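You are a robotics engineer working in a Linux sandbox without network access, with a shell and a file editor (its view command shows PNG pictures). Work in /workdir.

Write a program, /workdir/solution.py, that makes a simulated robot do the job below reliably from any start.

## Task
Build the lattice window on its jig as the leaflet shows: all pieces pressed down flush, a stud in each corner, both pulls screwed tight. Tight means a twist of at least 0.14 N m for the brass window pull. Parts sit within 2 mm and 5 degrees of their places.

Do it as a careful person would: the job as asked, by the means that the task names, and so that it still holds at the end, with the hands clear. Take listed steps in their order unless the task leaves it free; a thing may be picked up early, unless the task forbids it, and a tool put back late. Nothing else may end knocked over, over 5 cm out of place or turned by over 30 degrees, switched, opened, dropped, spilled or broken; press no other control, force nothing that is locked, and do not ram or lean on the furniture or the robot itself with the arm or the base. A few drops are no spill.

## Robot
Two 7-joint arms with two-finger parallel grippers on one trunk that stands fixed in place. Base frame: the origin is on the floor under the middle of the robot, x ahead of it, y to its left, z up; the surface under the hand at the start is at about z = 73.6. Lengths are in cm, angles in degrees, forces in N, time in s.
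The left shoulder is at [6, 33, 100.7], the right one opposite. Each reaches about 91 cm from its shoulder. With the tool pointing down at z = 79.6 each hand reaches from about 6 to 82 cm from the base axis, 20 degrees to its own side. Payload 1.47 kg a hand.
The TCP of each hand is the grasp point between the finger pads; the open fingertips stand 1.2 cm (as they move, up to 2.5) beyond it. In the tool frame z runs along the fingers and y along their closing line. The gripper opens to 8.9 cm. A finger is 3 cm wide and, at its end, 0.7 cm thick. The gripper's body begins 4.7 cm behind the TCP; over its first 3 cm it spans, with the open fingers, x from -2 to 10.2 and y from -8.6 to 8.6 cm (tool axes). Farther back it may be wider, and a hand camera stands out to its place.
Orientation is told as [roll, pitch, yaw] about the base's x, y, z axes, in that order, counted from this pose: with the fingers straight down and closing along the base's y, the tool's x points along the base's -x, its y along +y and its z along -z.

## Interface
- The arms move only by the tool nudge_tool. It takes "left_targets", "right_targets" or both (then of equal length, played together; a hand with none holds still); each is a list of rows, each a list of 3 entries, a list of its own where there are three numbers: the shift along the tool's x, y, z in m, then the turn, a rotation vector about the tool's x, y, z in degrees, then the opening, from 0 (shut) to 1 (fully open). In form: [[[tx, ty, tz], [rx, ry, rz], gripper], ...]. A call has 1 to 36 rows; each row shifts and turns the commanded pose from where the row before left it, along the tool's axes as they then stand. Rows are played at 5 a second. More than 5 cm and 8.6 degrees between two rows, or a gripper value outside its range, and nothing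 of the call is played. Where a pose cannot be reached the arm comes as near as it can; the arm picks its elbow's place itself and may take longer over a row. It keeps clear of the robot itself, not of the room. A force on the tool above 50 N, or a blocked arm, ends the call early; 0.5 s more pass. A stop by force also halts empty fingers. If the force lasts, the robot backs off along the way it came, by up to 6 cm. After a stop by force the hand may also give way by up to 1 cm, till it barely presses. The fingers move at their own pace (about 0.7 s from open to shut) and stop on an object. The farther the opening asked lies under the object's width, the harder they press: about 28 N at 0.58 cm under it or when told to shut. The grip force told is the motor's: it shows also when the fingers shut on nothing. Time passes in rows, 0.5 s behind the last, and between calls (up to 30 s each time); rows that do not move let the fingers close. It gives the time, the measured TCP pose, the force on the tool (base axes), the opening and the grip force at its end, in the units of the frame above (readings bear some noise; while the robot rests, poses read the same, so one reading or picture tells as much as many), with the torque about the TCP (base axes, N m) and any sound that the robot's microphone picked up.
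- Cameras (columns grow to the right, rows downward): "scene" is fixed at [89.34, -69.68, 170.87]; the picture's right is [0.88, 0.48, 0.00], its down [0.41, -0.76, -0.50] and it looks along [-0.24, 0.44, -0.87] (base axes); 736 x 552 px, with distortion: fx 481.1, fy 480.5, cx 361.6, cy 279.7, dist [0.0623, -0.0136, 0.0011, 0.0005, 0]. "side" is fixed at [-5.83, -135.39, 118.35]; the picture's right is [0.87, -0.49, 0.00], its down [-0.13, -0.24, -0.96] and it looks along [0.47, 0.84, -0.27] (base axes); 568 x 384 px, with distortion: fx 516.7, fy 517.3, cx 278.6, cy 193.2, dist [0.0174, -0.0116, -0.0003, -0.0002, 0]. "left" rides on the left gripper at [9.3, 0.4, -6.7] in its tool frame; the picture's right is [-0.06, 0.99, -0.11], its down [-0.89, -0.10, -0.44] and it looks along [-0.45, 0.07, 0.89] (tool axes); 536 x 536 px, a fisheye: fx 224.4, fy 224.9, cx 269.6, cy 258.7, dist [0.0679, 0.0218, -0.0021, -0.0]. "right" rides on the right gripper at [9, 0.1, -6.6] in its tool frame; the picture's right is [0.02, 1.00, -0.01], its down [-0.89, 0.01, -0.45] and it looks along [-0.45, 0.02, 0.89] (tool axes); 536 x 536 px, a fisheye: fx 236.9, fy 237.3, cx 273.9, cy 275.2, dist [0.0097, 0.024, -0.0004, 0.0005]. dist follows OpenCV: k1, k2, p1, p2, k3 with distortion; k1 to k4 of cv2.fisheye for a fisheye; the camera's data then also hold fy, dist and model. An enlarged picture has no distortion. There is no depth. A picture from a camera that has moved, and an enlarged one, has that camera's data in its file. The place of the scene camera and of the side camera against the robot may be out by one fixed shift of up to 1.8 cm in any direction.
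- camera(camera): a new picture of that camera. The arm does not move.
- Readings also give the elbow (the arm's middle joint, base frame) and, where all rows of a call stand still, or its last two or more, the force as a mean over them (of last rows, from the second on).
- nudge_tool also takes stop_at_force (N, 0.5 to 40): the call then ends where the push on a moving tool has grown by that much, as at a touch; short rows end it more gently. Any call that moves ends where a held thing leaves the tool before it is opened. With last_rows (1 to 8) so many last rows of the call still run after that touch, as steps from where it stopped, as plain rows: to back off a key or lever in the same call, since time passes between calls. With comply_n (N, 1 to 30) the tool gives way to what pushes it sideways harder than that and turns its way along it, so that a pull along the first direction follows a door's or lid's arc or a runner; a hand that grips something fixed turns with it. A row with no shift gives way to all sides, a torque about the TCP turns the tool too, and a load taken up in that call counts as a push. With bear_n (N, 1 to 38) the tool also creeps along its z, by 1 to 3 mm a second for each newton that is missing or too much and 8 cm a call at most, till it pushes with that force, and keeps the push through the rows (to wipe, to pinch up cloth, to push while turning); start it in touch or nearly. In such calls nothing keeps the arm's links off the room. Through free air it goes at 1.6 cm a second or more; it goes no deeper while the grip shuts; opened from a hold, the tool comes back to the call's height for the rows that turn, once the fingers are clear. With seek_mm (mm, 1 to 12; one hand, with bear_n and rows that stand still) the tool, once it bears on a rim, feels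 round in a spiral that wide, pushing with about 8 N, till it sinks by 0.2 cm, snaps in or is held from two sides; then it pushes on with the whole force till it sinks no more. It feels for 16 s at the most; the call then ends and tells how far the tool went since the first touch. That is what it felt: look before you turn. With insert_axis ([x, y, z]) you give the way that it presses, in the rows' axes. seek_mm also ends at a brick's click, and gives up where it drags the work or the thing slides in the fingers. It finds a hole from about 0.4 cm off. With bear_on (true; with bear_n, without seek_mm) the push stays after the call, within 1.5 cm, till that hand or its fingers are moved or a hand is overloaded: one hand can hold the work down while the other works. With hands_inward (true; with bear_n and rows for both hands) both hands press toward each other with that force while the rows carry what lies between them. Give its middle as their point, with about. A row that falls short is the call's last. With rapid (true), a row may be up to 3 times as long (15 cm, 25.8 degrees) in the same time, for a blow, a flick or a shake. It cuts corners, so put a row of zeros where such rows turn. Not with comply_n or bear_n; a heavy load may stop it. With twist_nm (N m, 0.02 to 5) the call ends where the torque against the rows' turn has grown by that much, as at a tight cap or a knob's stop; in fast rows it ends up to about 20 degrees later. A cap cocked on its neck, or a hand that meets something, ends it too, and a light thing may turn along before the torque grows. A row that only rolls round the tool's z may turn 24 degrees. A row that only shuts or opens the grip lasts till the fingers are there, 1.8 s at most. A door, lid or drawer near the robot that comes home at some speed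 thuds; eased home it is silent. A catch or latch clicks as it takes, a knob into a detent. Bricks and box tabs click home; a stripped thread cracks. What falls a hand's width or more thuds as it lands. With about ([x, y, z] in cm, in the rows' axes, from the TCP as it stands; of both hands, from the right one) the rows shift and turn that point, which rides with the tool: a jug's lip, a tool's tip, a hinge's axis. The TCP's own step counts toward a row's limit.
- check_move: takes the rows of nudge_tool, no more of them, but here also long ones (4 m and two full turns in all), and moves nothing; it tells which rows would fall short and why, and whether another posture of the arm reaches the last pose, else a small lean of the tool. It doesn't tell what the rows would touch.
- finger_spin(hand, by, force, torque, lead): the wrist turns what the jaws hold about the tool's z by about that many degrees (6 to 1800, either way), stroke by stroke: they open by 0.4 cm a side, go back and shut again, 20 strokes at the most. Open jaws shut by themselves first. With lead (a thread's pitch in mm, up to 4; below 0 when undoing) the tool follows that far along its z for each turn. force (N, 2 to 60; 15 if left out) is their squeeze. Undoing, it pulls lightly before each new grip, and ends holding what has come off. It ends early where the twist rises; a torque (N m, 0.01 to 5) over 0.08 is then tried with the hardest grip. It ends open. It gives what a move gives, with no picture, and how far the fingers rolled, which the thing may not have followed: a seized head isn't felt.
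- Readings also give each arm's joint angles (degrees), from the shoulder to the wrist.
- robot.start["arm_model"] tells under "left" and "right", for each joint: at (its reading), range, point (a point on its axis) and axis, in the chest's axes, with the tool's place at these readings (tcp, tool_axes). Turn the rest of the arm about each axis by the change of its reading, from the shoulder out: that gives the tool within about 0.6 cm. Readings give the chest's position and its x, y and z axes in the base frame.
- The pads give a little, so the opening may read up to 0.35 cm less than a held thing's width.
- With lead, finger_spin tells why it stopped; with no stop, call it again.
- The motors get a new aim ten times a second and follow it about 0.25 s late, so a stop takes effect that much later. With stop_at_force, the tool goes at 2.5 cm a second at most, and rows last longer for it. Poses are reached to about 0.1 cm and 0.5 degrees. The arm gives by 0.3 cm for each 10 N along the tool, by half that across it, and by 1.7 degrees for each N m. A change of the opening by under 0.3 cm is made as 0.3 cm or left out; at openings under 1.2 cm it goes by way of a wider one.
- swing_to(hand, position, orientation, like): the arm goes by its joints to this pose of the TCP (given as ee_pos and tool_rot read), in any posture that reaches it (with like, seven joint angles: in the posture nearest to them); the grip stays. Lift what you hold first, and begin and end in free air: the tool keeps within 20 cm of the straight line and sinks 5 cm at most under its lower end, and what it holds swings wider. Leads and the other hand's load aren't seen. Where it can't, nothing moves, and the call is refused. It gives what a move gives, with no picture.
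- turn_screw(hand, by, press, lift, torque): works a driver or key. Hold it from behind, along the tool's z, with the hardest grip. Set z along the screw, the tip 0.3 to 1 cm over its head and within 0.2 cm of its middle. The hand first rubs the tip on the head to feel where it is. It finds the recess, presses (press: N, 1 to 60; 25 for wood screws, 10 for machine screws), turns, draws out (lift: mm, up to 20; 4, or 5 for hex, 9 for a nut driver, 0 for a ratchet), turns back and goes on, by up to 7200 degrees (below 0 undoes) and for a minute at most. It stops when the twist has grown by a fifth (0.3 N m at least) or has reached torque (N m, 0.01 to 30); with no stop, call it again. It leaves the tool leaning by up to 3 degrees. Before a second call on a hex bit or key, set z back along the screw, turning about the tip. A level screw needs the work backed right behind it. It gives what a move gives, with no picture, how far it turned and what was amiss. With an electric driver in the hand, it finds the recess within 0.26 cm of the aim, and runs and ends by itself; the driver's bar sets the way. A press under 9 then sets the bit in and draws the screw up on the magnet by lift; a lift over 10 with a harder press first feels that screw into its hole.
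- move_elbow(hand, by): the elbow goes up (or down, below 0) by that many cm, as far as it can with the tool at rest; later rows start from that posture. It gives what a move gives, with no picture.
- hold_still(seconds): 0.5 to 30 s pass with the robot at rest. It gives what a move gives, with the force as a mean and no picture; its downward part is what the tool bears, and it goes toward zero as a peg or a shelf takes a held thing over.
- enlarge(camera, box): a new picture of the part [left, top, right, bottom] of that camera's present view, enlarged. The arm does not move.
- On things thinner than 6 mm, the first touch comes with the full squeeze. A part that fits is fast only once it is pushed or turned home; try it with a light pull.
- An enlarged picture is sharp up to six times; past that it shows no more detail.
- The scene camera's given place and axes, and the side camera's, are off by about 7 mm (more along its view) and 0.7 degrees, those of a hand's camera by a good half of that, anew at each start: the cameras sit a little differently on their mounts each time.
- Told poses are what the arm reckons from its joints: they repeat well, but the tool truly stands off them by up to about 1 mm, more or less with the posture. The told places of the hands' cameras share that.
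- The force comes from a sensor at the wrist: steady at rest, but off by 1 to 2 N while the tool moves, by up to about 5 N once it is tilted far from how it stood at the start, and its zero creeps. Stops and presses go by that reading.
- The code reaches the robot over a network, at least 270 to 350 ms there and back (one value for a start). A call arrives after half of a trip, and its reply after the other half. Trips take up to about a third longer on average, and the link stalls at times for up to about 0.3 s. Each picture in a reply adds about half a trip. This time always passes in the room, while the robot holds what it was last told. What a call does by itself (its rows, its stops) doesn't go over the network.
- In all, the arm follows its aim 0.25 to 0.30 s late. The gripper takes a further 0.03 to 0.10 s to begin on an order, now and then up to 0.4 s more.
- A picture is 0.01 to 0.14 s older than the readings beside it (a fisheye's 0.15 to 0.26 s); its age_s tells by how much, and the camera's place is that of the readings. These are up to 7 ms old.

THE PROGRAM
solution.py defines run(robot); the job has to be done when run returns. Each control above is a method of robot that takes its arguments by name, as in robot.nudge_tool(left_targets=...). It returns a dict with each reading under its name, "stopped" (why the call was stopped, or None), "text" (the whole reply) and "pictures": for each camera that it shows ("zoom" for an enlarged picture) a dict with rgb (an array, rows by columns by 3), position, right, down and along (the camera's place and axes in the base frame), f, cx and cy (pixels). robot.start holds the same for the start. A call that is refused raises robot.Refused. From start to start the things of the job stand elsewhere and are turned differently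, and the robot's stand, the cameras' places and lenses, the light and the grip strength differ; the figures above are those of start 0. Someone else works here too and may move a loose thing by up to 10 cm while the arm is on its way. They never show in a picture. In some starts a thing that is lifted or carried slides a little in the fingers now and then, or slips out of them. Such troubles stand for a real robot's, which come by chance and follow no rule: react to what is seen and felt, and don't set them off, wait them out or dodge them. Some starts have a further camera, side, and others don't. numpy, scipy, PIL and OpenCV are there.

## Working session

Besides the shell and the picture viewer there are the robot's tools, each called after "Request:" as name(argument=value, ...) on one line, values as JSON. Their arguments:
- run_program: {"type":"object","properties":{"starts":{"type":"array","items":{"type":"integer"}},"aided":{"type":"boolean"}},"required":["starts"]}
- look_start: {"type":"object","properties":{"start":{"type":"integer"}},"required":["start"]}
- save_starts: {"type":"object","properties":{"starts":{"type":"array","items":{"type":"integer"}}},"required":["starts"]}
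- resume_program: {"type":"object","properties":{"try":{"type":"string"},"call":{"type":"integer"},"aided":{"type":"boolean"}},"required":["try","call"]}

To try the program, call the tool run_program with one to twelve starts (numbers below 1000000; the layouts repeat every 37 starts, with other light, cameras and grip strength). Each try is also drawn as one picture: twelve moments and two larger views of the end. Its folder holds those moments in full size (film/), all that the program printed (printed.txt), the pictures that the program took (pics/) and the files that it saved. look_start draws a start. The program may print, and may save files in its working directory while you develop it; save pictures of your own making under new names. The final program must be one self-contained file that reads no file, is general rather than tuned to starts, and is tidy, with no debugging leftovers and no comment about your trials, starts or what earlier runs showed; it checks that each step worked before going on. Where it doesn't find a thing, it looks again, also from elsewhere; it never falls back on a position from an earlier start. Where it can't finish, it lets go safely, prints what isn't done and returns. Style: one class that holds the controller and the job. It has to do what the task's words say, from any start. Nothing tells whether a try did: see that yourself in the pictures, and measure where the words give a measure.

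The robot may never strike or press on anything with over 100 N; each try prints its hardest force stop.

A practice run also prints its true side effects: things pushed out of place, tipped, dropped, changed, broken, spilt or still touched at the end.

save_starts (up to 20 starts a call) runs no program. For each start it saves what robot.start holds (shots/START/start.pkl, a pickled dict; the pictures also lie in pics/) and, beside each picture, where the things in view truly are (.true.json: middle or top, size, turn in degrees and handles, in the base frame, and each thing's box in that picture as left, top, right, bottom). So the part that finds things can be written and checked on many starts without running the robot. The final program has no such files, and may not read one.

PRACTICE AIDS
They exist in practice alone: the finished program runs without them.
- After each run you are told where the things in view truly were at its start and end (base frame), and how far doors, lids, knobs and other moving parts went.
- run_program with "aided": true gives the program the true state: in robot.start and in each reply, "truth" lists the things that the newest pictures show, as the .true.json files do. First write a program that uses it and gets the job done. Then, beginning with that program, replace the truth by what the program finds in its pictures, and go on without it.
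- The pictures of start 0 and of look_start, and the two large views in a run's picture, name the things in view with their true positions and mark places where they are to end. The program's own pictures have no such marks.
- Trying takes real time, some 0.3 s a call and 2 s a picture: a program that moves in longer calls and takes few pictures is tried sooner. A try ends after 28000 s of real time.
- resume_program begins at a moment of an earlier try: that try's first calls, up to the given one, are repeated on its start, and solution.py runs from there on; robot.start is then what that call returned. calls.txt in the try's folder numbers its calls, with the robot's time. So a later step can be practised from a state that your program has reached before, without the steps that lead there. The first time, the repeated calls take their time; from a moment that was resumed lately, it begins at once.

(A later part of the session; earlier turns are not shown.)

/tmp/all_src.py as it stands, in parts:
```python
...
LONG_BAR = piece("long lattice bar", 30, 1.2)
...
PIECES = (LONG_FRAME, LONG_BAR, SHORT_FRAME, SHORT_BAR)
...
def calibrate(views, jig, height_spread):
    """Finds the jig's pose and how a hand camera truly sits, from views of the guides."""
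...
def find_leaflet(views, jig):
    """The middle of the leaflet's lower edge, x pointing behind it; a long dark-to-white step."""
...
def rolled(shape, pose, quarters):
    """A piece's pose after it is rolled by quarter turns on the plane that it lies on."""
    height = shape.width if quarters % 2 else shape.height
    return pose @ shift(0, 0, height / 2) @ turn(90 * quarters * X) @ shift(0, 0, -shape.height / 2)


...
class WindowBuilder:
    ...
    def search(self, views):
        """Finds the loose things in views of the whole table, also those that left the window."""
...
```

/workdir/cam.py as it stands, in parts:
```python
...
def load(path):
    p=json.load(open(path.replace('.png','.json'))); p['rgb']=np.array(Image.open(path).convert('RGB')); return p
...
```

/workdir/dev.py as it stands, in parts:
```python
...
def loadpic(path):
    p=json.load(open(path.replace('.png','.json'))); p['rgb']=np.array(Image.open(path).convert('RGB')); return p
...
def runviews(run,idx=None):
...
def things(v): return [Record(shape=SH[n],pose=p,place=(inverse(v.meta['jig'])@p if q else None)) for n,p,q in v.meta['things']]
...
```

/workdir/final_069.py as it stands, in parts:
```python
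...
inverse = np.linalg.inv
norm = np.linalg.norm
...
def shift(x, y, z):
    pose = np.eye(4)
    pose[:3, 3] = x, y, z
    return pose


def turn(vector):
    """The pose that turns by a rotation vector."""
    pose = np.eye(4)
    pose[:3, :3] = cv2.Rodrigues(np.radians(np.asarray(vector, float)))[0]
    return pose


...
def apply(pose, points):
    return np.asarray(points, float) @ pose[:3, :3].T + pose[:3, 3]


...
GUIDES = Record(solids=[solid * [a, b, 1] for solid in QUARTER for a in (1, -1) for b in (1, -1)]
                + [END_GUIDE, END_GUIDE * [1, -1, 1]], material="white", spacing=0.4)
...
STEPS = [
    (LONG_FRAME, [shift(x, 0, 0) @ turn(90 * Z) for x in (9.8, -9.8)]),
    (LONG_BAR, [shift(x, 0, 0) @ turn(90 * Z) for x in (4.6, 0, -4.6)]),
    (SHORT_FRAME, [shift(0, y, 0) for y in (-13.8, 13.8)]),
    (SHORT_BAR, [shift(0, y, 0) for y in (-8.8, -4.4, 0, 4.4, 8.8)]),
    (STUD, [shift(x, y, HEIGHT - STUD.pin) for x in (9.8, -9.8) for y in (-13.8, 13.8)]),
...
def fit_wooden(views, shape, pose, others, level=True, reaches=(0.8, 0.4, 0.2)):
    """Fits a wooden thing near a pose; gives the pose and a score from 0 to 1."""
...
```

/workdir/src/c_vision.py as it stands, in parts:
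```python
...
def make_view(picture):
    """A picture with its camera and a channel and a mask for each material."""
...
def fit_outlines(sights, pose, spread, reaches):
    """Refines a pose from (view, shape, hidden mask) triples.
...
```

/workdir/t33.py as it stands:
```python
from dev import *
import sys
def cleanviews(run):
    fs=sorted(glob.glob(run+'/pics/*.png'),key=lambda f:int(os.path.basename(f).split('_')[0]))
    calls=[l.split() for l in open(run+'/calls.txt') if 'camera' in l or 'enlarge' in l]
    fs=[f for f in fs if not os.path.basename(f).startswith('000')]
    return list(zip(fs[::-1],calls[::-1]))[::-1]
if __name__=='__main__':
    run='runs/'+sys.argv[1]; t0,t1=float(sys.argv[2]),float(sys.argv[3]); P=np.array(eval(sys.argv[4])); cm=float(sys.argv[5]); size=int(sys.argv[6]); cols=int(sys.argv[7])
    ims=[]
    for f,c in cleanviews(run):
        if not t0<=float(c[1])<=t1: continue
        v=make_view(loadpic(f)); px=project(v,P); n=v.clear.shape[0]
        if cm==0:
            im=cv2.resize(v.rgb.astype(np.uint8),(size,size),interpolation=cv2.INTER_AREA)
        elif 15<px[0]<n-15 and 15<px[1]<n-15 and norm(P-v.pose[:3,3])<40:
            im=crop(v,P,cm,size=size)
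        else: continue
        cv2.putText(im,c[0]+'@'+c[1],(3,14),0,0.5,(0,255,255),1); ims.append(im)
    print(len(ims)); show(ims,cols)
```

View /workdir/m2.png

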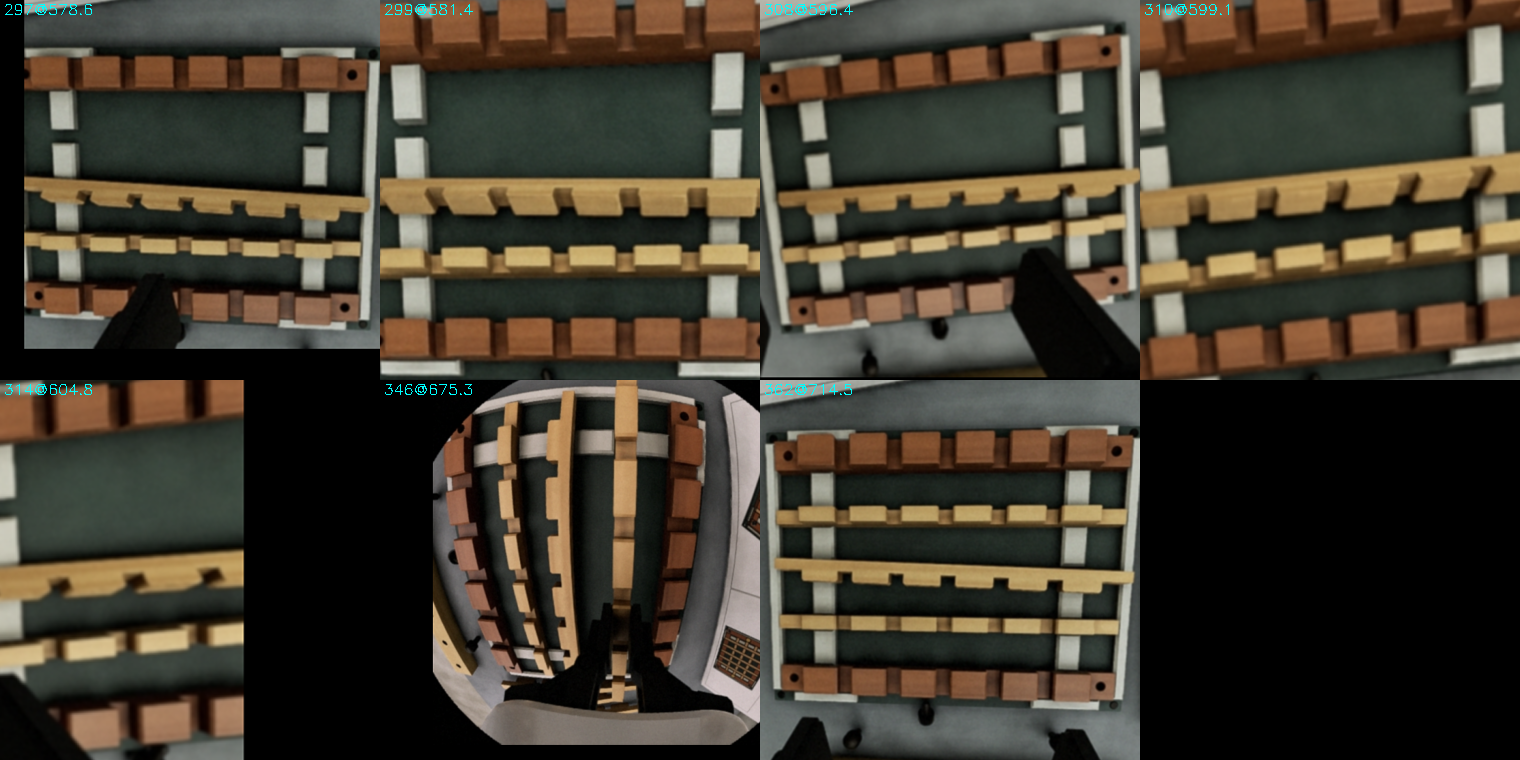

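```bash
cd /workdir && sed -n 1,235p src/d_finding.py
```

```text
# ---------------------------------------------------------------- finding things

def plan_grid(xs, ys, z, cell):
    """Points of a level plane; rows run along x and columns along y."""
    x, y = np.meshgrid(np.arange(*xs, cell), np.arange(*ys, cell), indexing="ij")
    return np.stack([x, y, np.full_like(x, z)], -1)


def find_jig(view, height):
    """Searches a view from above for the pattern of white guides on their dark board."""
    cell, half = 0.3, 70
    x, y = view.pose[:2, 3]
    guesses = []
    for z in height + np.array([-1.5, 0, 1.5]):
        grid = plan_grid((x - 42, x + 42), (y - 48, y + 48), z + 0.6, cell)
        plan = sample(view.channels["white"], project(view, grid))
        plan = cv2.morphologyEx(plan, cv2.MORPH_TOPHAT, np.ones((11, 11)))
        plan = cv2.GaussianBlur(plan, (0, 0), 1)
        for yaw in range(-90, 90, 2):
            pattern = np.zeros((2 * half + 1,) * 2, np.float32)
            for solid in GUIDES.solids:
                corners = apply(turn(yaw * Z), solid)[:, 1::-1] / cell + half
                cv2.fillConvexPoly(pattern, cv2.convexHull(np.round(corners).astype(np.int32)), 1)
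            scores = cv2.matchTemplate(plan, pattern, cv2.TM_CCOEFF)
            _, score, _, (column, row) = cv2.minMaxLoc(scores)
            guesses.append((score, *grid[row + half, column + half, :2], z, yaw))
    _, x, y, z, yaw = max(guesses)
    return fit_outlines([(view, GUIDES, None)], shift(x, y, z) @ turn(yaw * Z),
                        [1, 1, 2, 0.5, 0.5, 3], (0.8, 0.5, 0.3, 0.2))


def calibrate(views, jig, height_spread):
    """Finds the jig's pose and how a hand camera truly sits, from views of the guides."""
    values = np.zeros(11)

    def placed(values):
        return nudged(jig, [*values[6:9], 0, 0, values[9]])

    def residuals(values):
        return values[10] + np.concatenate(
            [misses(match, placed(values), nudged(match.view.told, values)) for match in matches])

    for reach in (1.0, 0.7, 0.4, 0.25, 0.15):
        for view in views:
            view.pose = nudged(view.told, values)
        matches = [match_outline(view, GUIDES, placed(values), reach) for view in views]
        values = solve(residuals, values, [0.4] * 3 + [0.5] * 3 + [2, 2, height_spread, 3, 0.3])
    share = (np.abs(residuals(values)) < 1.5).sum() / max(sum(m.sought for m in matches), 1)
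    return placed(values), nudged(np.eye(4), values), share


def agreement(views, images, grid):
    """The mean of per-view images at the points of a grid, and how many views see each point."""
    total, count = np.zeros(grid.shape[:-1], np.float32), np.zeros(grid.shape[:-1], np.float32)
    for view, image in zip(views, images):
        pixels = project(view, grid)
        seen = sample(view.clear, pixels) > 0.99
        total += seen * sample(image, pixels)
        count += seen
    return total / np.maximum(count, 1), count


def sweep(plan, yaws):
    """Yields a plan turned so that each yaw runs along its rows, with the way back."""
    side = int(np.hypot(*plan.shape)) + 2
    for yaw in yaws:
        cos, sin = np.cos(np.radians(yaw)), np.sin(np.radians(yaw))
        back = np.array([[sin, cos, 0], [cos, -sin, 0]])
        back[:, 2] = np.array(plan.shape[::-1]) / 2 - back[:, :2] @ [side / 2, side / 2]
        flags = cv2.INTER_LINEAR | cv2.WARP_INVERSE_MAP
        yield yaw, cv2.warpAffine(plan, back, (side, side), flags=flags), back


def find_leaflet(views, jig):
    """The middle of the leaflet's lower edge, x pointing behind it; a long dark-to-white step."""
    cell, (x, y, z) = 0.3, jig[:3, 3]
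    grid = plan_grid((x + 8, x + 38), (y - 55, y + 55), z - 0.8, cell)
    images = [np.log(np.maximum(view.channels["white"] * ~view.masks["warm"], 90)) for view in views]
    plan = sum(sign * agreement(views, images, grid + 0.5 * sign * X)[0] for sign in (1, -1))
    local = np.abs(apply(inverse(jig), grid))
    plan *= (np.abs(plan) < 1.2) & ((local[..., 0] > 13.5) | (local[..., 1] > 17))
    guesses = []
    for yaw, turned_plan, back in sweep(np.clip(plan, -0.4, 0.4), np.arange(60, 120, 0.75)):
        _, score, _, at = cv2.minMaxLoc(cv2.blur(turned_plan, (int(42 / cell), 2)))
        guesses.append((score, yaw, *(back @ [*at, 1])[::-1] * cell + grid[0, 0, :2]))
    score, yaw, x, y = max(guesses)
    log("leaflet", score, x, y, yaw - 90)
    return shift(x, y, z - BOARD) @ turn((yaw - 90) * Z) if score > 0.12 else None


def covered(view, things, material="warm"):
    """The part of a view that known things of a material fill."""
    mask = np.zeros(view.clear.shape, bool)
    for thing in things:
        if thing.shape.material == material:
            mask |= silhouette(view, thing.shape.solids, thing.pose)
    return mask


def nearest(views, pose, count):
    return sorted(views, key=lambda view: norm((view.pose - pose)[:2, 3]))[:count]


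def fill_of(views, shape, pose, others=()):
    """The share of a shape's silhouette that shows wood, leaving out where other wood is known."""
    masks = [silhouette(view, shape.solids, pose) & view.clear & ~grown(covered(view, others), 2)
             for view in views]
    wood = sum((mask & view.masks["warm"]).sum() for view, mask in zip(views, masks))
    return wood / max(sum(mask.sum() for mask in masks), 50)


def end_error(view, shape, pose, others):
    """Along how many cm of a piece's line a view shows wood beyond its ends, or none between them."""
    along = np.arange(-shape.length / 2 - 4.5, shape.length / 2 + 4.5, 0.1)
    pixels = project(view, apply(pose, np.outer(along, X) + HEIGHT / 2 * Z))
    wrong = view.masks["warm"] != silhouette(view, shape.solids, pose)
    return 0.1 * sample(wrong & view.clear & ~grown(covered(view, others), 3), pixels).sum()


def rolled(shape, pose, quarters):
    """A piece's pose after it is rolled by quarter turns on the plane that it lies on."""
    height = shape.width if quarters % 2 else shape.height
    return pose @ shift(0, 0, height / 2) @ turn(90 * quarters * X) @ shift(0, 0, -shape.height / 2)


def quarters_of(pose):
    """By how many quarter turns a piece lies rolled."""
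    return int(round(heading([pose[2, 2], pose[2, 1]]) / 90)) % 4


def fit_wooden(views, shape, pose, others, level=True, reaches=(0.8, 0.4, 0.2)):
    """Fits a wooden thing near a pose; gives the pose and a score from 0 to 1."""
    line = apply(pose, np.outer(np.linspace(-0.5, 0.5, 9) * shape.length, X))
    views = nearest([view for view in views if sample(view.clear, project(view, line)).mean() > 0.2], pose, 4)
    if not views:
        return pose, 0.0
    sights = [(view, shape, grown(covered(view, others), 1)) for view in views]
    spread = [1, 1, 0.05, 0.2, 0.1, 4] if level else [1, 1, 1, 12, 5, 5]
    pose, share = fit_outlines(sights, pose, spread, reaches)
    return pose, share * fill_of(views, shape, pose)


def wood_guesses(views, shapes, known, xs, ys, floor):
    """Places where rectangles of the shapes match unknown wood just above a floor, best first."""
    cell = 0.2
    grid = plan_grid(xs, ys, floor + HEIGHT / 2, cell)
    unknown = [view.masks["warm"] & ~grown(covered(view, known), 2) for view in views]
    plan = agreement(views, [view.masks["warm"] for view in views], grid)[0] ** 3
    plan *= np.clip(4 * agreement(views, unknown, grid)[0], 0.2, 1)
    guesses = []
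    for yaw, turned_plan, back in sweep(plan, np.arange(0, 180, 1.5)):
        for shape in shapes:
            length, width = int(shape.length / cell) | 1, int(shape.width / cell + 0.5) | 1
            inner, wider, longer = (cv2.boxFilter(turned_plan, -1, size, normalize=False) for size in
                                    ((length, width), (length, width + 8), (length + 14, width)))
            score = (inner / (length * width) - 0.8 * (wider - inner) / (8 * length)
                     - 0.5 * (longer - inner) / (14 * width))
            while True:
                _, best, _, (u, v) = cv2.minMaxLoc(score)
                if best < 0.2:
                    break
                score[max(v - 8, 0):v + 9, max(u - 60, 0):u + 61] = 0
                x, y = (back @ [u, v, 1])[::-1] * cell + grid[0, 0, :2]
                guesses.append((best, shape, shift(x, y, floor) @ turn(yaw * Z)))
    return [guess[1:] for guess in sorted(guesses, key=lambda guess: -guess[0])]


def coincide(shape, pose, thing):
    """Whether a wooden shape at a pose would largely lie inside a known thing."""
    if thing.shape.turned:
        return False
    line = np.outer(np.linspace(-0.5, 0.5, 15) * shape.length, X) + shape.height / 2 * Z
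    local = np.abs(apply(inverse(thing.pose) @ pose, line) - thing.shape.height / 2 * Z)
    return (local < [thing.shape.length / 2, thing.shape.width / 2 + 0.5, 1.4]).all(1).mean() > 0.35


def unmoved(thing, earlier):
    """Whether a piece lies upright just where it lay before."""
    ends = np.outer([-0.5, 0.5], thing.shape.length * X)
    local = np.abs(apply(inverse(earlier.pose) @ thing.pose, ends))
    return (np.abs(local - ends[1]) < [0.5, 0.25, 0.3]).all() and not quarters_of(earlier.pose)


def find_wooden(views, wanted, known, xs, ys, floor, level, enough):
    """Finds as many of the wanted wooden shapes as the views show, level or lying anyhow."""
    wanted, found, tried = list(wanted), [], []
    shapes = list({shape.name: shape for shape in wanted}.values())
    for shape, guess in wood_guesses(views, shapes, known, xs, ys, floor) if wanted else []:
        spare = [index for index, other in enumerate(wanted) if other is shape]
        rivals = known + found + [thing for thing in tried if thing.shape is shape]
        if not spare or len(tried) > 5 or any(coincide(shape, guess, thing) for thing in rivals):
            continue
        reaches = (0.8, 0.4, 0.2) if level else (1.2, 0.9, 0.6, 0.4, 0.2)
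        fits = [fit_wooden(views, shape, rolled(shape, guess, quarters), known + found, level, reaches)
                for quarters in ([0] if level or shape is RACK else np.arange(0, 4, 0.5))]
        pose, score = max(fits, key=lambda fit: fit[1] - 0.03 * bool(quarters_of(fit[0])))
        log("  wood", shape.name, pose[:3, 3], heading(pose[:3, 0]), np.array([f[1] for f in fits])) if score < 0.7 or not level else None
        taken = any(coincide(shape, pose, thing) for thing in known + found)
        if score > enough and not taken:
            found.append(Record(shape=shape, pose=pose, place=None))
            del wanted[spare[0]]
        else:
            tried.append(Record(shape=shape, pose=guess))
    return found


def yellowness(view, things):
    """How much yellower each pixel on a wooden thing's top is than that wood; NaN elsewhere."""
    image = np.full(view.clear.shape, np.nan)
    for shape, pose in [(thing.shape, thing.pose) for thing in things if not thing.shape.turned]:
        face = box((-0.5, 0.5), (-0.5, 0.5), (1,)) * [shape.length - 0.3, shape.width - 0.3, shape.height]
        top = silhouette(view, [face], pose) & view.clear & view.masks["warm"]
        if top.sum() > 50 and not quarters_of(pose):
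            yellow = view.tint[top] @ [1, -3]
            image[top] = np.fmin(image[top], yellow - np.median(yellow))
    return image


def screens(thing, view, point):
    """Whether a loose wooden thing stands before a point rather than behind it."""
    half = np.array([thing.shape.length, thing.shape.width, thing.shape.height]) / 2
    point, camera = apply(inverse(thing.pose), [point, view.pose[:3, 3]]) - half * Z
    return thing.place is None and ((np.abs(point) > half) & (camera * np.sign(point) < half)).any()


def evidence_at(view, shape, others, head):
    """The evidence for a stud or pull near a point; zero where wood may hide it."""
    image = evidence(view, shape, others)
    nearer = [other for other in others if not other.shape.turned and screens(other, view, head)]
    return np.where(covered(view, nearer), np.maximum(image, 0), image)


def evidence(view, shape, others):
    """For each pixel, from -1 to 1, how much it looks like a stud or a pull; zero where hidden."""
    if shape is STUD:
```

```bash
cd /workdir && sed -n 235,409p src/d_finding.py; sed -n 1,92p src/e_room.py | grep -A8 -E "^def (seated|hole)"
```

```text
    if shape is STUD:
        shade = -view.channels["dark"] + 1.5 * np.maximum(view.channels["warm"] - 14, 0)
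        image = np.clip((0.36 * view.level - shade) / (0.16 * view.level), -1, 1)
        regions, _ = ndimage.label(image < 0.3)
        glints = (np.bincount(regions.ravel()) < (0.11 * view.lens["f"]) ** 2)[regions]
        image[glints & (regions > 0) & (view.channels["warm"] < 30)] = 0.3
        greenness = -cv2.GaussianBlur(view.tint[..., 1], (0, 0), view.lens["f"] / 400)
        image = np.minimum(image, np.maximum((0.1 - greenness) / 0.06, -1))
        dark = cv2.GaussianBlur(np.where(view.clear, image, 1), (0, 0), view.lens["f"] / 150) > -0.3
        image = np.where(broad(dark, 0.1 * view.lens["f"]), np.minimum(image, 0.21), image)
    else:
        image = np.where(view.masks["warm"], 1.0, -1.0)
        image[view.masks["dark"] & (view.channels["warm"] < 18)] = -0.2
    explained = grown(covered(view, others, shape.material), int(1 + view.lens["f"] / 250))
    image = np.where(explained, np.minimum(image, 0.1), image)
    if shape is PULL:
        yellow = yellowness(view, others)
        pulls = [other for other in others if other.shape is PULL]
        bare = ~np.isnan(yellow) & ~grown(covered(view, pulls), 2)
        image[bare] = np.clip((yellow[bare] - 0.18) / 0.12, -1, 1)
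    return (image * view.clear).astype(np.float32)


def still_there(views, thing, others):
    """Whether views show a thing where it belongs; true also where they don't show that spot."""
    shape, alike = thing.shape, []
    for view in nearest(views, thing.pose, 2):
        looks = evidence(view, shape, others) > 0 if shape.turned else view.masks["warm"]
        solids = shape.solids[-1:] if shape.turned else shape.solids
        alike.extend(looks[silhouette(view, solids, thing.pose) & view.clear])
    log("  THERE?", shape.name, len(alike), np.mean(alike)) if len(alike) and np.mean(alike) < (0.5 if shape.turned else 0.85) else None
    return len(alike) < 100 or np.mean(alike) > (0.25 if shape.turned else 0.6)


def head_of(thing):
    return apply(thing.pose, thing.shape.head * Z)


def axis_pose(shape, head, axis):
    """The pose of a stud or pull with its head at a point and its axis along a direction."""
    return (shift(*head) @ turn(heading(axis) * Z) @ turn(angle_between(Z, axis) * Y)
            @ shift(0, 0, -shape.head))


def pixel_size(view, point):
    """How many cm a pixel of an enlarged view covers at a point."""
    local = apply(inverse(view.pose), point)
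    return norm(local) * max(local[2] / norm(local), 0.3) ** 1.5 / view.lens["f"]


def support(views, images, shape, pose):
    """The evidence inside a small shape's silhouette, as square cm a view."""
    vertices = corners_of(shape, pose)
    cuts = np.cumsum([len(solid) for solid in shape.solids])[:-1]
    total = 0.0
    for view, image in zip(views, images):
        pixels = project(view, vertices)
        left, top = np.clip(pixels.min(0), 0, None).astype(int)
        right, bottom = np.clip(pixels.max(0) + 2, 0, None).astype(int)
        patch = image[top:bottom, left:right]
        if patch.size:
            mask = np.zeros(patch.shape, np.uint8)
            for part in np.split(((pixels - [left, top]) * 8).astype(np.int32), cuts):
                cv2.fillConvexPoly(mask, cv2.convexHull(part), 1, shift=3)
            total += (patch * mask).sum() * view.pixel ** 2
    return total / len(views)


def contrast(views, images, shape, pose):
    """From 0 to 1, how much more a silhouette looks like its shape than the band around it does.

    Each view counts by how much of the silhouette it shows.
    """
    total = weight = 0.0
    for view, image in zip(views, images):
        inside = silhouette(view, shape.solids, pose)
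        band = grown(inside, int(np.clip(0.6 / view.pixel, 3, 30))) & ~inside
        if inside.sum() * view.pixel ** 2 > 0.8:
            shown = (image[inside] != 0).mean()
            total += shown * ((image[inside] > -0.5).mean() - (image[band] > 0.2).mean())
            weight += shown
    return float(total / max(weight, 0.58 * len(views)))


def fit_turned(views, shape, head, others, table):
    """Finds how a stud or pull lies whose head is near a point; gives its pose and a score.

    A shadow can pass for a pin, so it counts as standing unless leaning fits plainly better.
    """
    images = [evidence_at(view, shape, others, head) for view in views]
    for view in views:
        view.pixel = pixel_size(view, head)
    vertices = np.vstack(shape.solids)

    def worth(head, axis):
        pose = axis_pose(shape, head, axis)
        sunk = max(0, table - 0.15 - apply(pose, vertices)[:, 2].min())
        return support(views, images, shape, pose) - 2 * sunk, head, axis

    def climb(best, sizes, leaning=True):
        for size in sizes:
            sideways = turn(turn_between(Z, best[2]))[:3, :2].T if leaning else ()
            for move, lean in [(way, 0) for way in (X, Y, Z)] + [(0, way) for way in sideways]:
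                for sign in (size, -size):
                    axis = best[2] + sign * lean
                    trial = worth(best[1] + sign * move, axis / norm(axis))
                    if trial[0] > best[0]:
                        best = trial
                        break
        return best

    axes = [Z, -Z] + [(turn(yaw * Z) @ turn(tilt * Y))[:3, 2]
                      for tilt in (40, 85, 135) for yaw in range(0, 360, 45)]
    fine, value = (0.2, 0.15, 0.1, 0.1, 0.06, 0.04, 0.03, 0.02), operator.itemgetter(0)
    head = climb(worth(head, Z), (0.6, 0.4, 0.3))[1]
    trials = sorted((climb(worth(head, axis), (0.4, 0.3, 0.2)) for axis in axes), key=value)
    leaning = max((climb(trial, fine) for trial in trials[-4:]), key=value)
    standing = max((climb(worth(leaning[1], axis), fine, False) for axis in (Z, -Z)), key=value)
    poses = [axis_pose(shape, *trial[1:]) for trial in (leaning, standing)]
    scores = [contrast(views, images, shape, pose) for pose in poses]
    stands = int(standing[0] > (0.8 if scores[1] > scores[0] - 0.025 else 0.965) * leaning[0])
    return poses[stands], scores[stands]


def track_turned(view, image, shape, pose):
    """Shifts a stud or pull sideways onto its evidence; gives the pose and a score."""
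    view.pixel = pixel_size(view, pose[:3, 3])
    for size, way in itertools.product((0.2, 0.2, 0.1, 0.05, 0.025, 0.012), (X, Y)):
        pose = max((shift(*sign * size * way) @ pose for sign in (0, 1, -1)),
                   key=lambda trial: support([view], [image], shape, trial))
    return pose, contrast([view], [image], shape, pose)


def fit_held_turned(view, shape, hold):
    """How the hand truly holds a stud or pull, if it has plainly slid across the line of sight."""
    guess = view.tool @ inverse(hold)
    pose, share = fit_outlines([(view, shape, None)], guess, [0.3, 0.03, 0.1, 0.5, 6, 0],
                               (0.6, 0.4, 0.25, 0.12))
    sight = (guess - view.pose)[:3, 3]
    slid = norm(np.cross((pose - guess)[:3, 3], sight)) / norm(sight)
    log("  in hand", (inverse(guess) @ pose)[:3, 3], turn_of(inverse(guess) @ pose), share, "SLID" if share > 0.7 and slid > 0.25 else "")
    return inverse(pose) @ view.tool if share > 0.7 and slid > 0.25 else hold


def find_hole(view, mouth, hidden):
    """How far aside a view shows the mouth of a hole that is expected at a point.

    Its height is left a little free, lest a grazing view mistake that for a shift.
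    """
    pose, share = max((fit_outlines([(view, disc, hidden)], shift(*mouth), [0.25, 0.25, 0.12, 0, 0, 0],
                                    (0.6, 0.4, 0.2, 0.1)) for disc in MOUTHS), key=lambda fit: fit[1])
    log("  hole", pose[:3, 3] - mouth, share, "view", view.index)
    return (pose[:3, 3] - mouth) * [1, 1, 0] * (share > 0.6)


def turned_guesses(views, shape, known, xs, ys, table):
    """Points that look like the head of a stud or pull from several views, best first."""
    cell = 0.2
    images = [evidence(view, shape, known) for view in views]
    size, guesses = shape.width / cell, []
    for height in np.arange(0.8, 5.7, 0.6):
        grid = plan_grid(xs, ys, table + height, cell)
        plan, count = agreement(views, images, grid)
        plan = ((plan + 1) / 2) ** 2
        score = cv2.GaussianBlur(plan, (0, 0), 0.25 * size) - cv2.GaussianBlur(plan, (0, 0), 0.8 * size)
        score *= np.interp(count, [0, 1, 2], [0, 0.5, 1])
        peaks = (score == ndimage.maximum_filter(score, 11)) & (score > 0.13)
        guesses += zip(score[peaks], grid[peaks])
    heads = []
    for score, head in sorted(guesses, key=lambda guess: -guess[0]):
        if all(norm((head - other) * [1, 1, 0.5]) > 0.9 * shape.width for _, other in heads):
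            heads.append((score, head))
    return heads[:25]


def hole(shape, pose, cost, place=None):
    """A target for a stud or pull, from the pose that it has when seated there."""
    mouth = apply(pose, shape.pin * Z)
    return Record(pose=pose, place=place, mouth=mouth, surface=mouth[2], leeway=shape.pin - 0.5,
                  spins=range(0, 360, 15), cost=cost)


def seated(proud):
    """Whether a press that stopped so far over a part's proper top found it neither proud nor gone."""
    return not (proud > FLUSH or proud < -2 * FLUSH)


def tipped(shape, pose, angle):
    """A piece's pose when it is tipped over one of its long lower edges."""
    edge = -np.sign(angle) * shape.width / 2
    return pose @ shift(0, edge, 0) @ turn(angle * X) @ shift(0, -edge, 0)
```

```bash
cd /workdir && python3 t33.py 069_start185 1150 1420 "[69.7,-2.6,76]" 0 190 8
```

```text
64
```

View /workdir/m1.png

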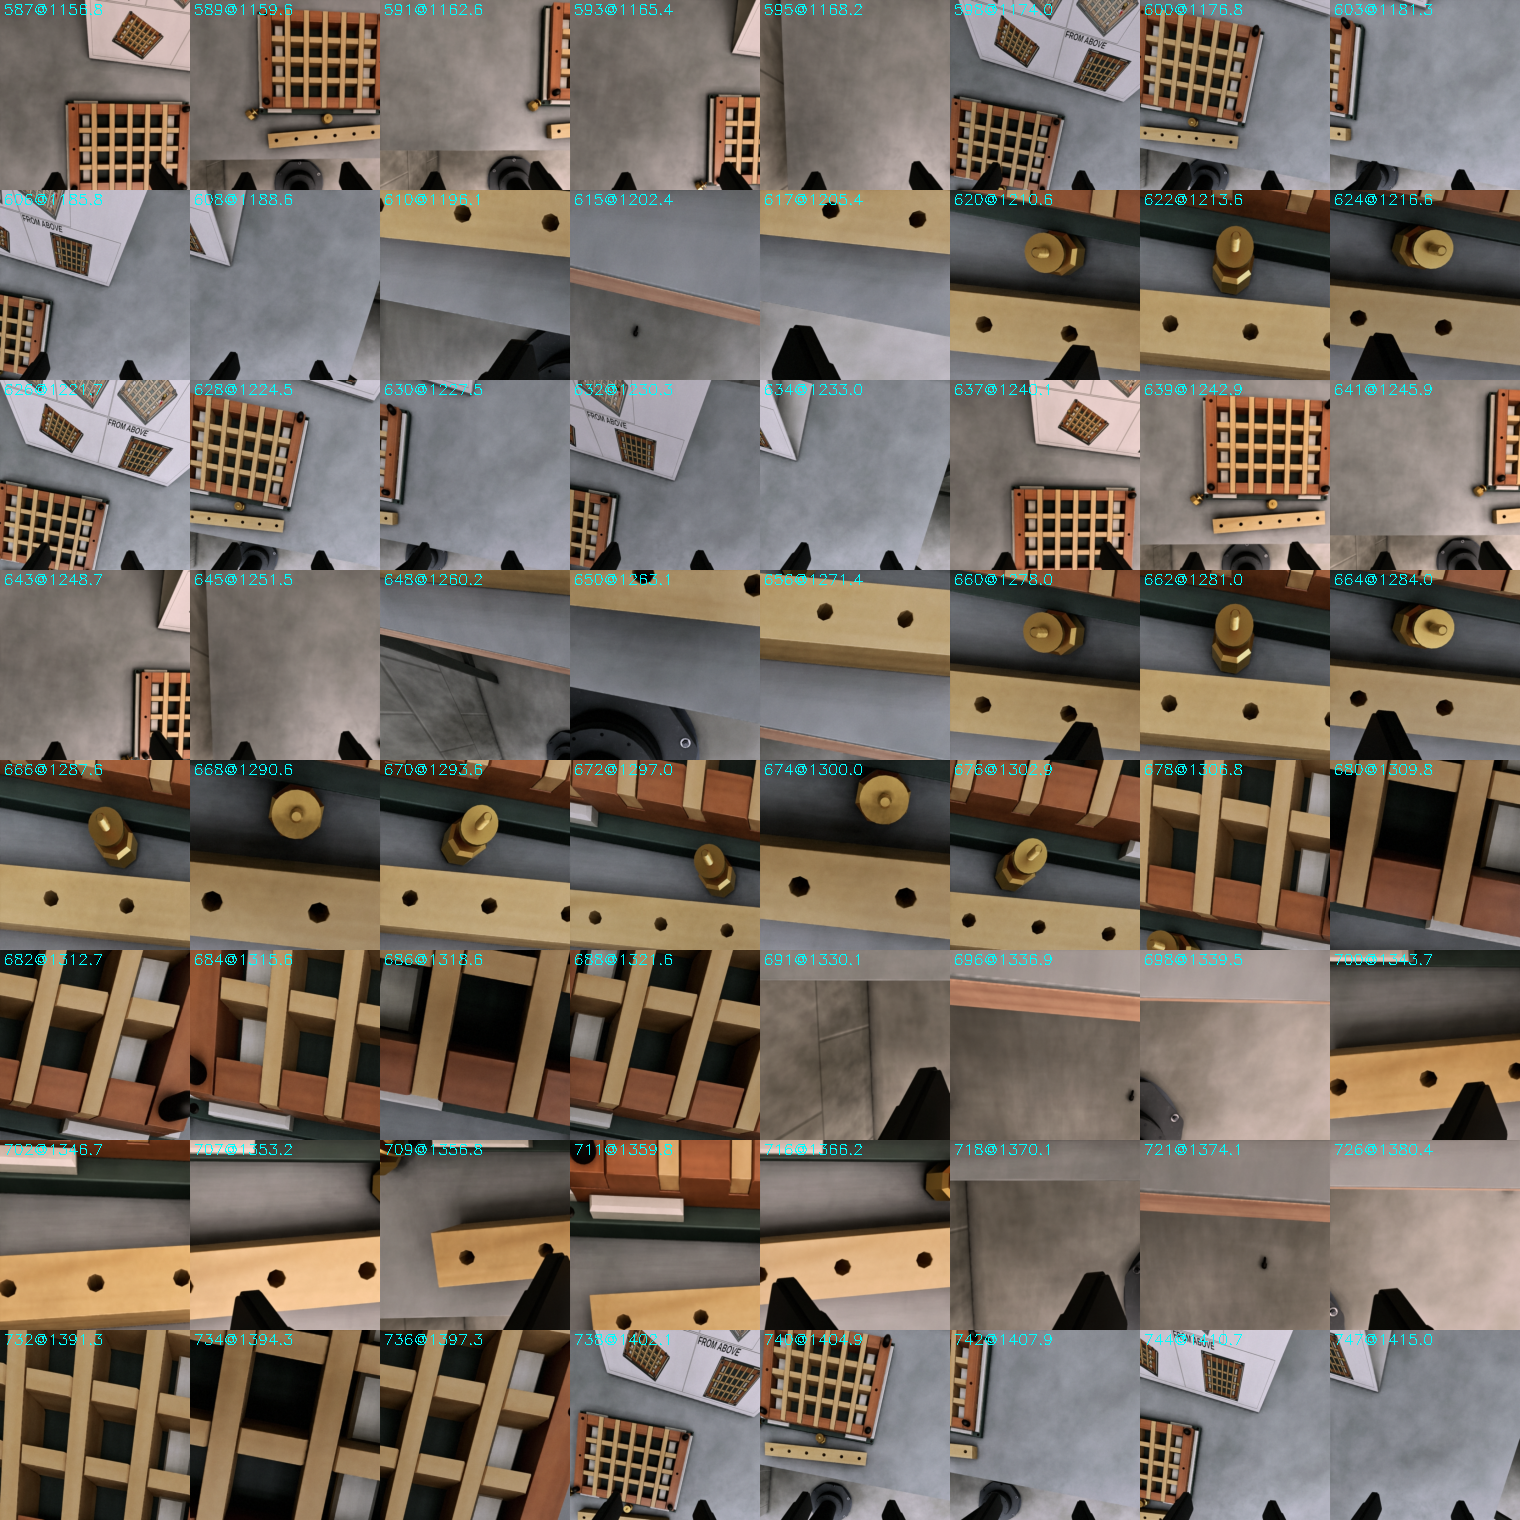

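```bash
cd /workdir && python3 t33.py 069_start185 1120 1158 "[69.7,-2.6,76]" 0 300 5; sed -n '568,588p' runs/069_start185/calls.txt | xargs -d'\n' | cut -c1-1500
```

```text
4
568 1118.3 s nudge_tool 569 1121.0 s nudge_tool 570 1121.3 s enlarge 571 1128.2 s nudge_tool 572 1132.7 s nudge_tool 573 1133.0 s enlarge 574 1134.9 s nudge_tool 575 1136.4 s nudge_tool 576 1137.4 s nudge_tool 577 1138.9 s nudge_tool 578 1140.0 s nudge_tool 579 1141.4 s nudge_tool 580 1141.7 s enlarge 581 1144.2 s nudge_tool 582 1145.9 s nudge_tool 583 1148.0 s nudge_tool 584 1150.0 s nudge_tool 585 1153.6 s nudge_tool 586 1156.5 s nudge_tool 587 1156.8 s enlarge 588 1159.3 s nudge_tool
```

View /workdir/m1.png

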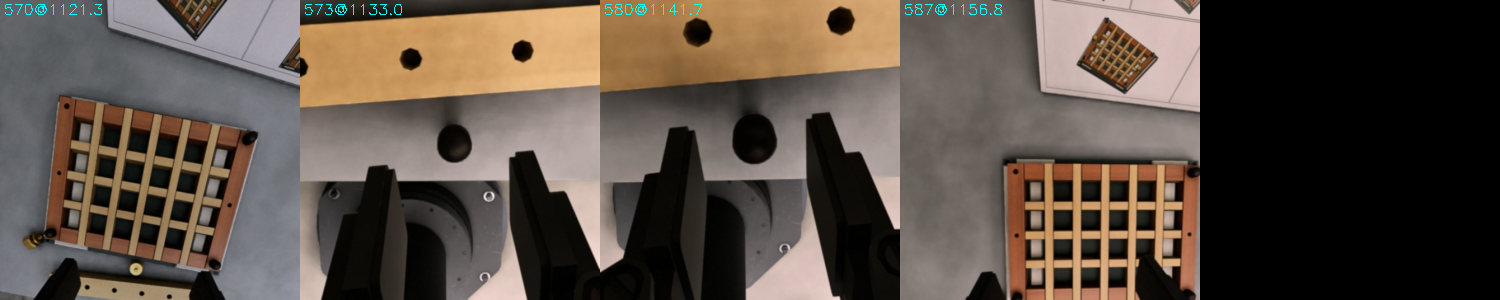

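```bash
cd /workdir && cat > t34.py <<'EOF'
from t33 import *
import collections
res=collections.defaultdict(list)
for run in sorted(glob.glob('runs/06[45]_*'))[::2]:
    V=pickle.load(open(run+'/views.pkl','rb'))
    n=0; ii=[]
    for i,d in enumerate(V):
        k=sum(q for _,_,q in d['things'])
        if k>n and k<=12: ii.append(i)
        n=max(n,k)
    prev=[]
    for v in runviews(run,ii):
        T=things(v)
        for t in T:
            if t.place is not None and not any(norm(t.place[:3,3]-p[:3,3])<0.1 and s is t.shape for s,p in prev):
                prev.append((t.shape,t.place))
                O=[o for o in T if o is not t]
                pose,score=fit_wooden([v],t.shape,t.pose,O,reaches=(0.3,0.2))
                res[t.shape.name].append((score,*np.abs(apply(inverse(t.pose)@pose,np.outer([-.5,.5],t.shape.length*X))-np.outer([-.5,.5],t.shape.length*X)).max(0)))
for k,r in res.items():
    r=np.array(r); print(k,len(r),np.percentile(r[:,0],[0,5,25,50]),r[:,1:].max(0),np.percentile(r[:,1:],90,axis=0))
# the rolled bar
C={int(c[0]):f for f,c in cleanviews('runs/069_start183')}
v=make_view(loadpic(C[362]))
jig,share=fit_outlines([(v,GUIDES,None)],shift(69.8,-2.55,75.1)@turn(0.9*Z),[1,1,1,.5,.5,2],(0.8,.5,.3,.2)); print(jig[:3,3],share)
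T=[Record(shape=s,pose=jig@p,place=p) for s,P in STEPS[:2] for p in P]
for t in T:
    pose,score=fit_wooden([v],t.shape,t.pose,[o for o in T if o is not t],reaches=(0.3,0.2))
    print(t.shape.name,t.place[0,3],round(score,2),np.abs(apply(inverse(t.pose)@pose,np.outer([-.5,.5],t.shape.length*X))-np.outer([-.5,.5],t.shape.length*X)).max(0))
EOF
python3 t34.py; grep -A22 "^def fit_outlines" src/c_vision.py
```

```text
long frame piece 24 [0.79 0.83 0.92 0.93] [0.08 0.1  0.03] [0.06 0.09 0.03]
long lattice bar 36 [0.96 0.98 0.99 1.  ] [0.08 0.11 0.02] [0.07 0.09 0.01]
short frame piece 24 [0.67 0.68 0.68 0.81] [0.07 0.14 0.03] [0.05 0.12 0.02]
short lattice bar 60 [0.51 0.58 0.98 1.  ] [0.12 0.25 0.02] [0.09 0.18 0.01]
[69.59 -2.14 75.02] 0.7133757961783439
long frame piece 9.8 0.91 [0.01 0.03 0.02]
long frame piece -9.8 0.74 [0.02 0.03 0.01]
long lattice bar 4.6 0.99 [0.03 0.06 0.  ]
long lattice bar 0.0 0.43 [0.13 0.38 0.  ]
long lattice bar -4.6 1.0 [0.   0.03 0.  ]
def fit_outlines(sights, pose, spread, reaches):
    """Refines a pose from (view, shape, hidden mask) triples.

    Also gives the share of the visible outline that lies on edges.
    """
    change = np.zeros(7)

    def residuals(values):
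        moved = nudged(pose, values)
        return np.concatenate([misses(match, moved) for match in matches]) + values[6]

    for reach in reaches:
        matches = [match_outline(view, shape, nudged(pose, change), reach, hidden)
                   for view, shape, hidden in sights]
        change = solve(residuals, change, [*spread, 0.15])
    sought = max(sum(match.sought for match in matches), 15)
    return nudged(pose, change), (np.abs(residuals(change)) < 2.5).sum() / sought
```

```bash
cd /workdir && cat > t35.py <<'EOF'
from t33 import *
import collections,re
res=collections.defaultdict(list)
for run in sorted(glob.glob('runs/06[45]_*')):
    for l in open(run+'/printed.txt'):
        g=re.search(r'survey missing .* views (\d+)',l)
        if not g: continue
        i=int(g[1])
        V=pickle.load(open(run+'/views.pkl','rb'))
        k=sum(q for _,_,q in V[i]['things'])
        if not 0<k<=12: continue
        vs=runviews(run,range(i,i+10)); T=[t for t in things(vs[-1]) if t.place is not None]
        last=[s for s in PIECES if any(t.shape is s for t in T)][-1]
        for t in T:
            if t.shape is last:
                O=[o for o in T if o is not t]
                res[t.shape.name].append([fit_wooden(vs,t.shape,rolled(t.shape,t.pose,q),O,reaches=(0.3,0.2))[1] for q in (0,2)])
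for k,r in res.items():
    r=np.array(r); print(k,len(r),np.sort(r[:,0])[:6],np.sort(r[:,0]-r[:,1])[:6])
# start 183, calibrated offline
run='runs/069_start183'
C={int(c[0]):f for f,c in cleanviews(run)}
view=lambda c: make_view(loadpic(C[c]))
err={};jf={}
for hand,cs in (('right',(8,10,12)),('left',(19,21,23))):
    vs=[view(c) for c in cs]
    jig,_,share=calibrate(vs,shift(69.8,-2.55,75.1)@turn(0.9*Z),1.0); jig[2,3]=75.1
    jf[hand],err[hand],share=calibrate(vs,jig,0.01); print(hand,jf[hand][:3,3],share)
vs=[]
for hand,cs in (('right',(297,299,301,303,305)),('left',(308,310,312,314,316))):
    for c in cs:
        v=view(c); v.pose=v.told@err[hand]; vs.append(v)
jig=jf['left']
T=[Record(shape=s,pose=jig@p,place=p) for s,P in STEPS[:2] for p in P if not (s is LONG_BAR and p[0,3]>1)]
for t in T:
    O=[o for o in T if o is not t]
    print(t.shape.name,t.place[0,3],[round(fit_wooden(vs,t.shape,rolled(t.shape,t.pose,q),O,reaches=(0.3,0.2))[1],2) for q in (0,2)])
leaflet=find_leaflet(vs,jig)
pickle.dump(dict(jig=jf['right'],table=73.9,leaflet=leaflet,mount_error=err,jig_for=jf,active='right',things=[(t.shape.name,t.pose,t.place,None) for t in T if abs(t.place[0,3])>1]),open('ck183.pkl','wb'))
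EOF
python3 t35.py; grep -A22 "^def restore" devhooks.py
```

```text
long lattice bar 11 [0.9  0.92 0.92 0.94 0.95 0.95] [0.14 0.14 0.16 0.17 0.17 0.21]
short frame piece 5 [0.69 0.7  0.74 0.75 0.78] [0.05 0.06 0.07 0.08 0.09]
long frame piece 2 [0.87 0.95] [0.16 0.26]
short lattice bar 4 [0.6  0.79 0.87 0.94] [0.01 0.01 0.05 0.07]
right [69.79 -2.56 75.11] 0.9431578947368421
left [69.83 -2.51 75.1 ] 0.931758530183727
long frame piece 9.8 [np.float64(0.94), np.float64(0.84)]
long frame piece -9.8 [np.float64(0.65), np.float64(0.5)]
long lattice bar 0.0 [np.float64(0.4), np.float64(0.62)]
long lattice bar -4.6 [np.float64(0.91), np.float64(0.65)]
leaflet 0.4 87.74 -5.01 8.25
def restore(robot):
    import base64
    b = WindowBuilder(robot); d = _pk.loads(base64.b64decode(_CK)); _B.append(b)
    S = {s.name: (s, p) for s, p in STEPS + [(RACK, [])]}
    d["things"] = [Record(shape=S[n][0], pose=p, rough=r, place=None if q is None else [x for x in S[n][1] if np.allclose(x, q, atol=0.5)][0]) for n, p, q, r in d["things"]]
    b.__dict__.update(d); return b
```

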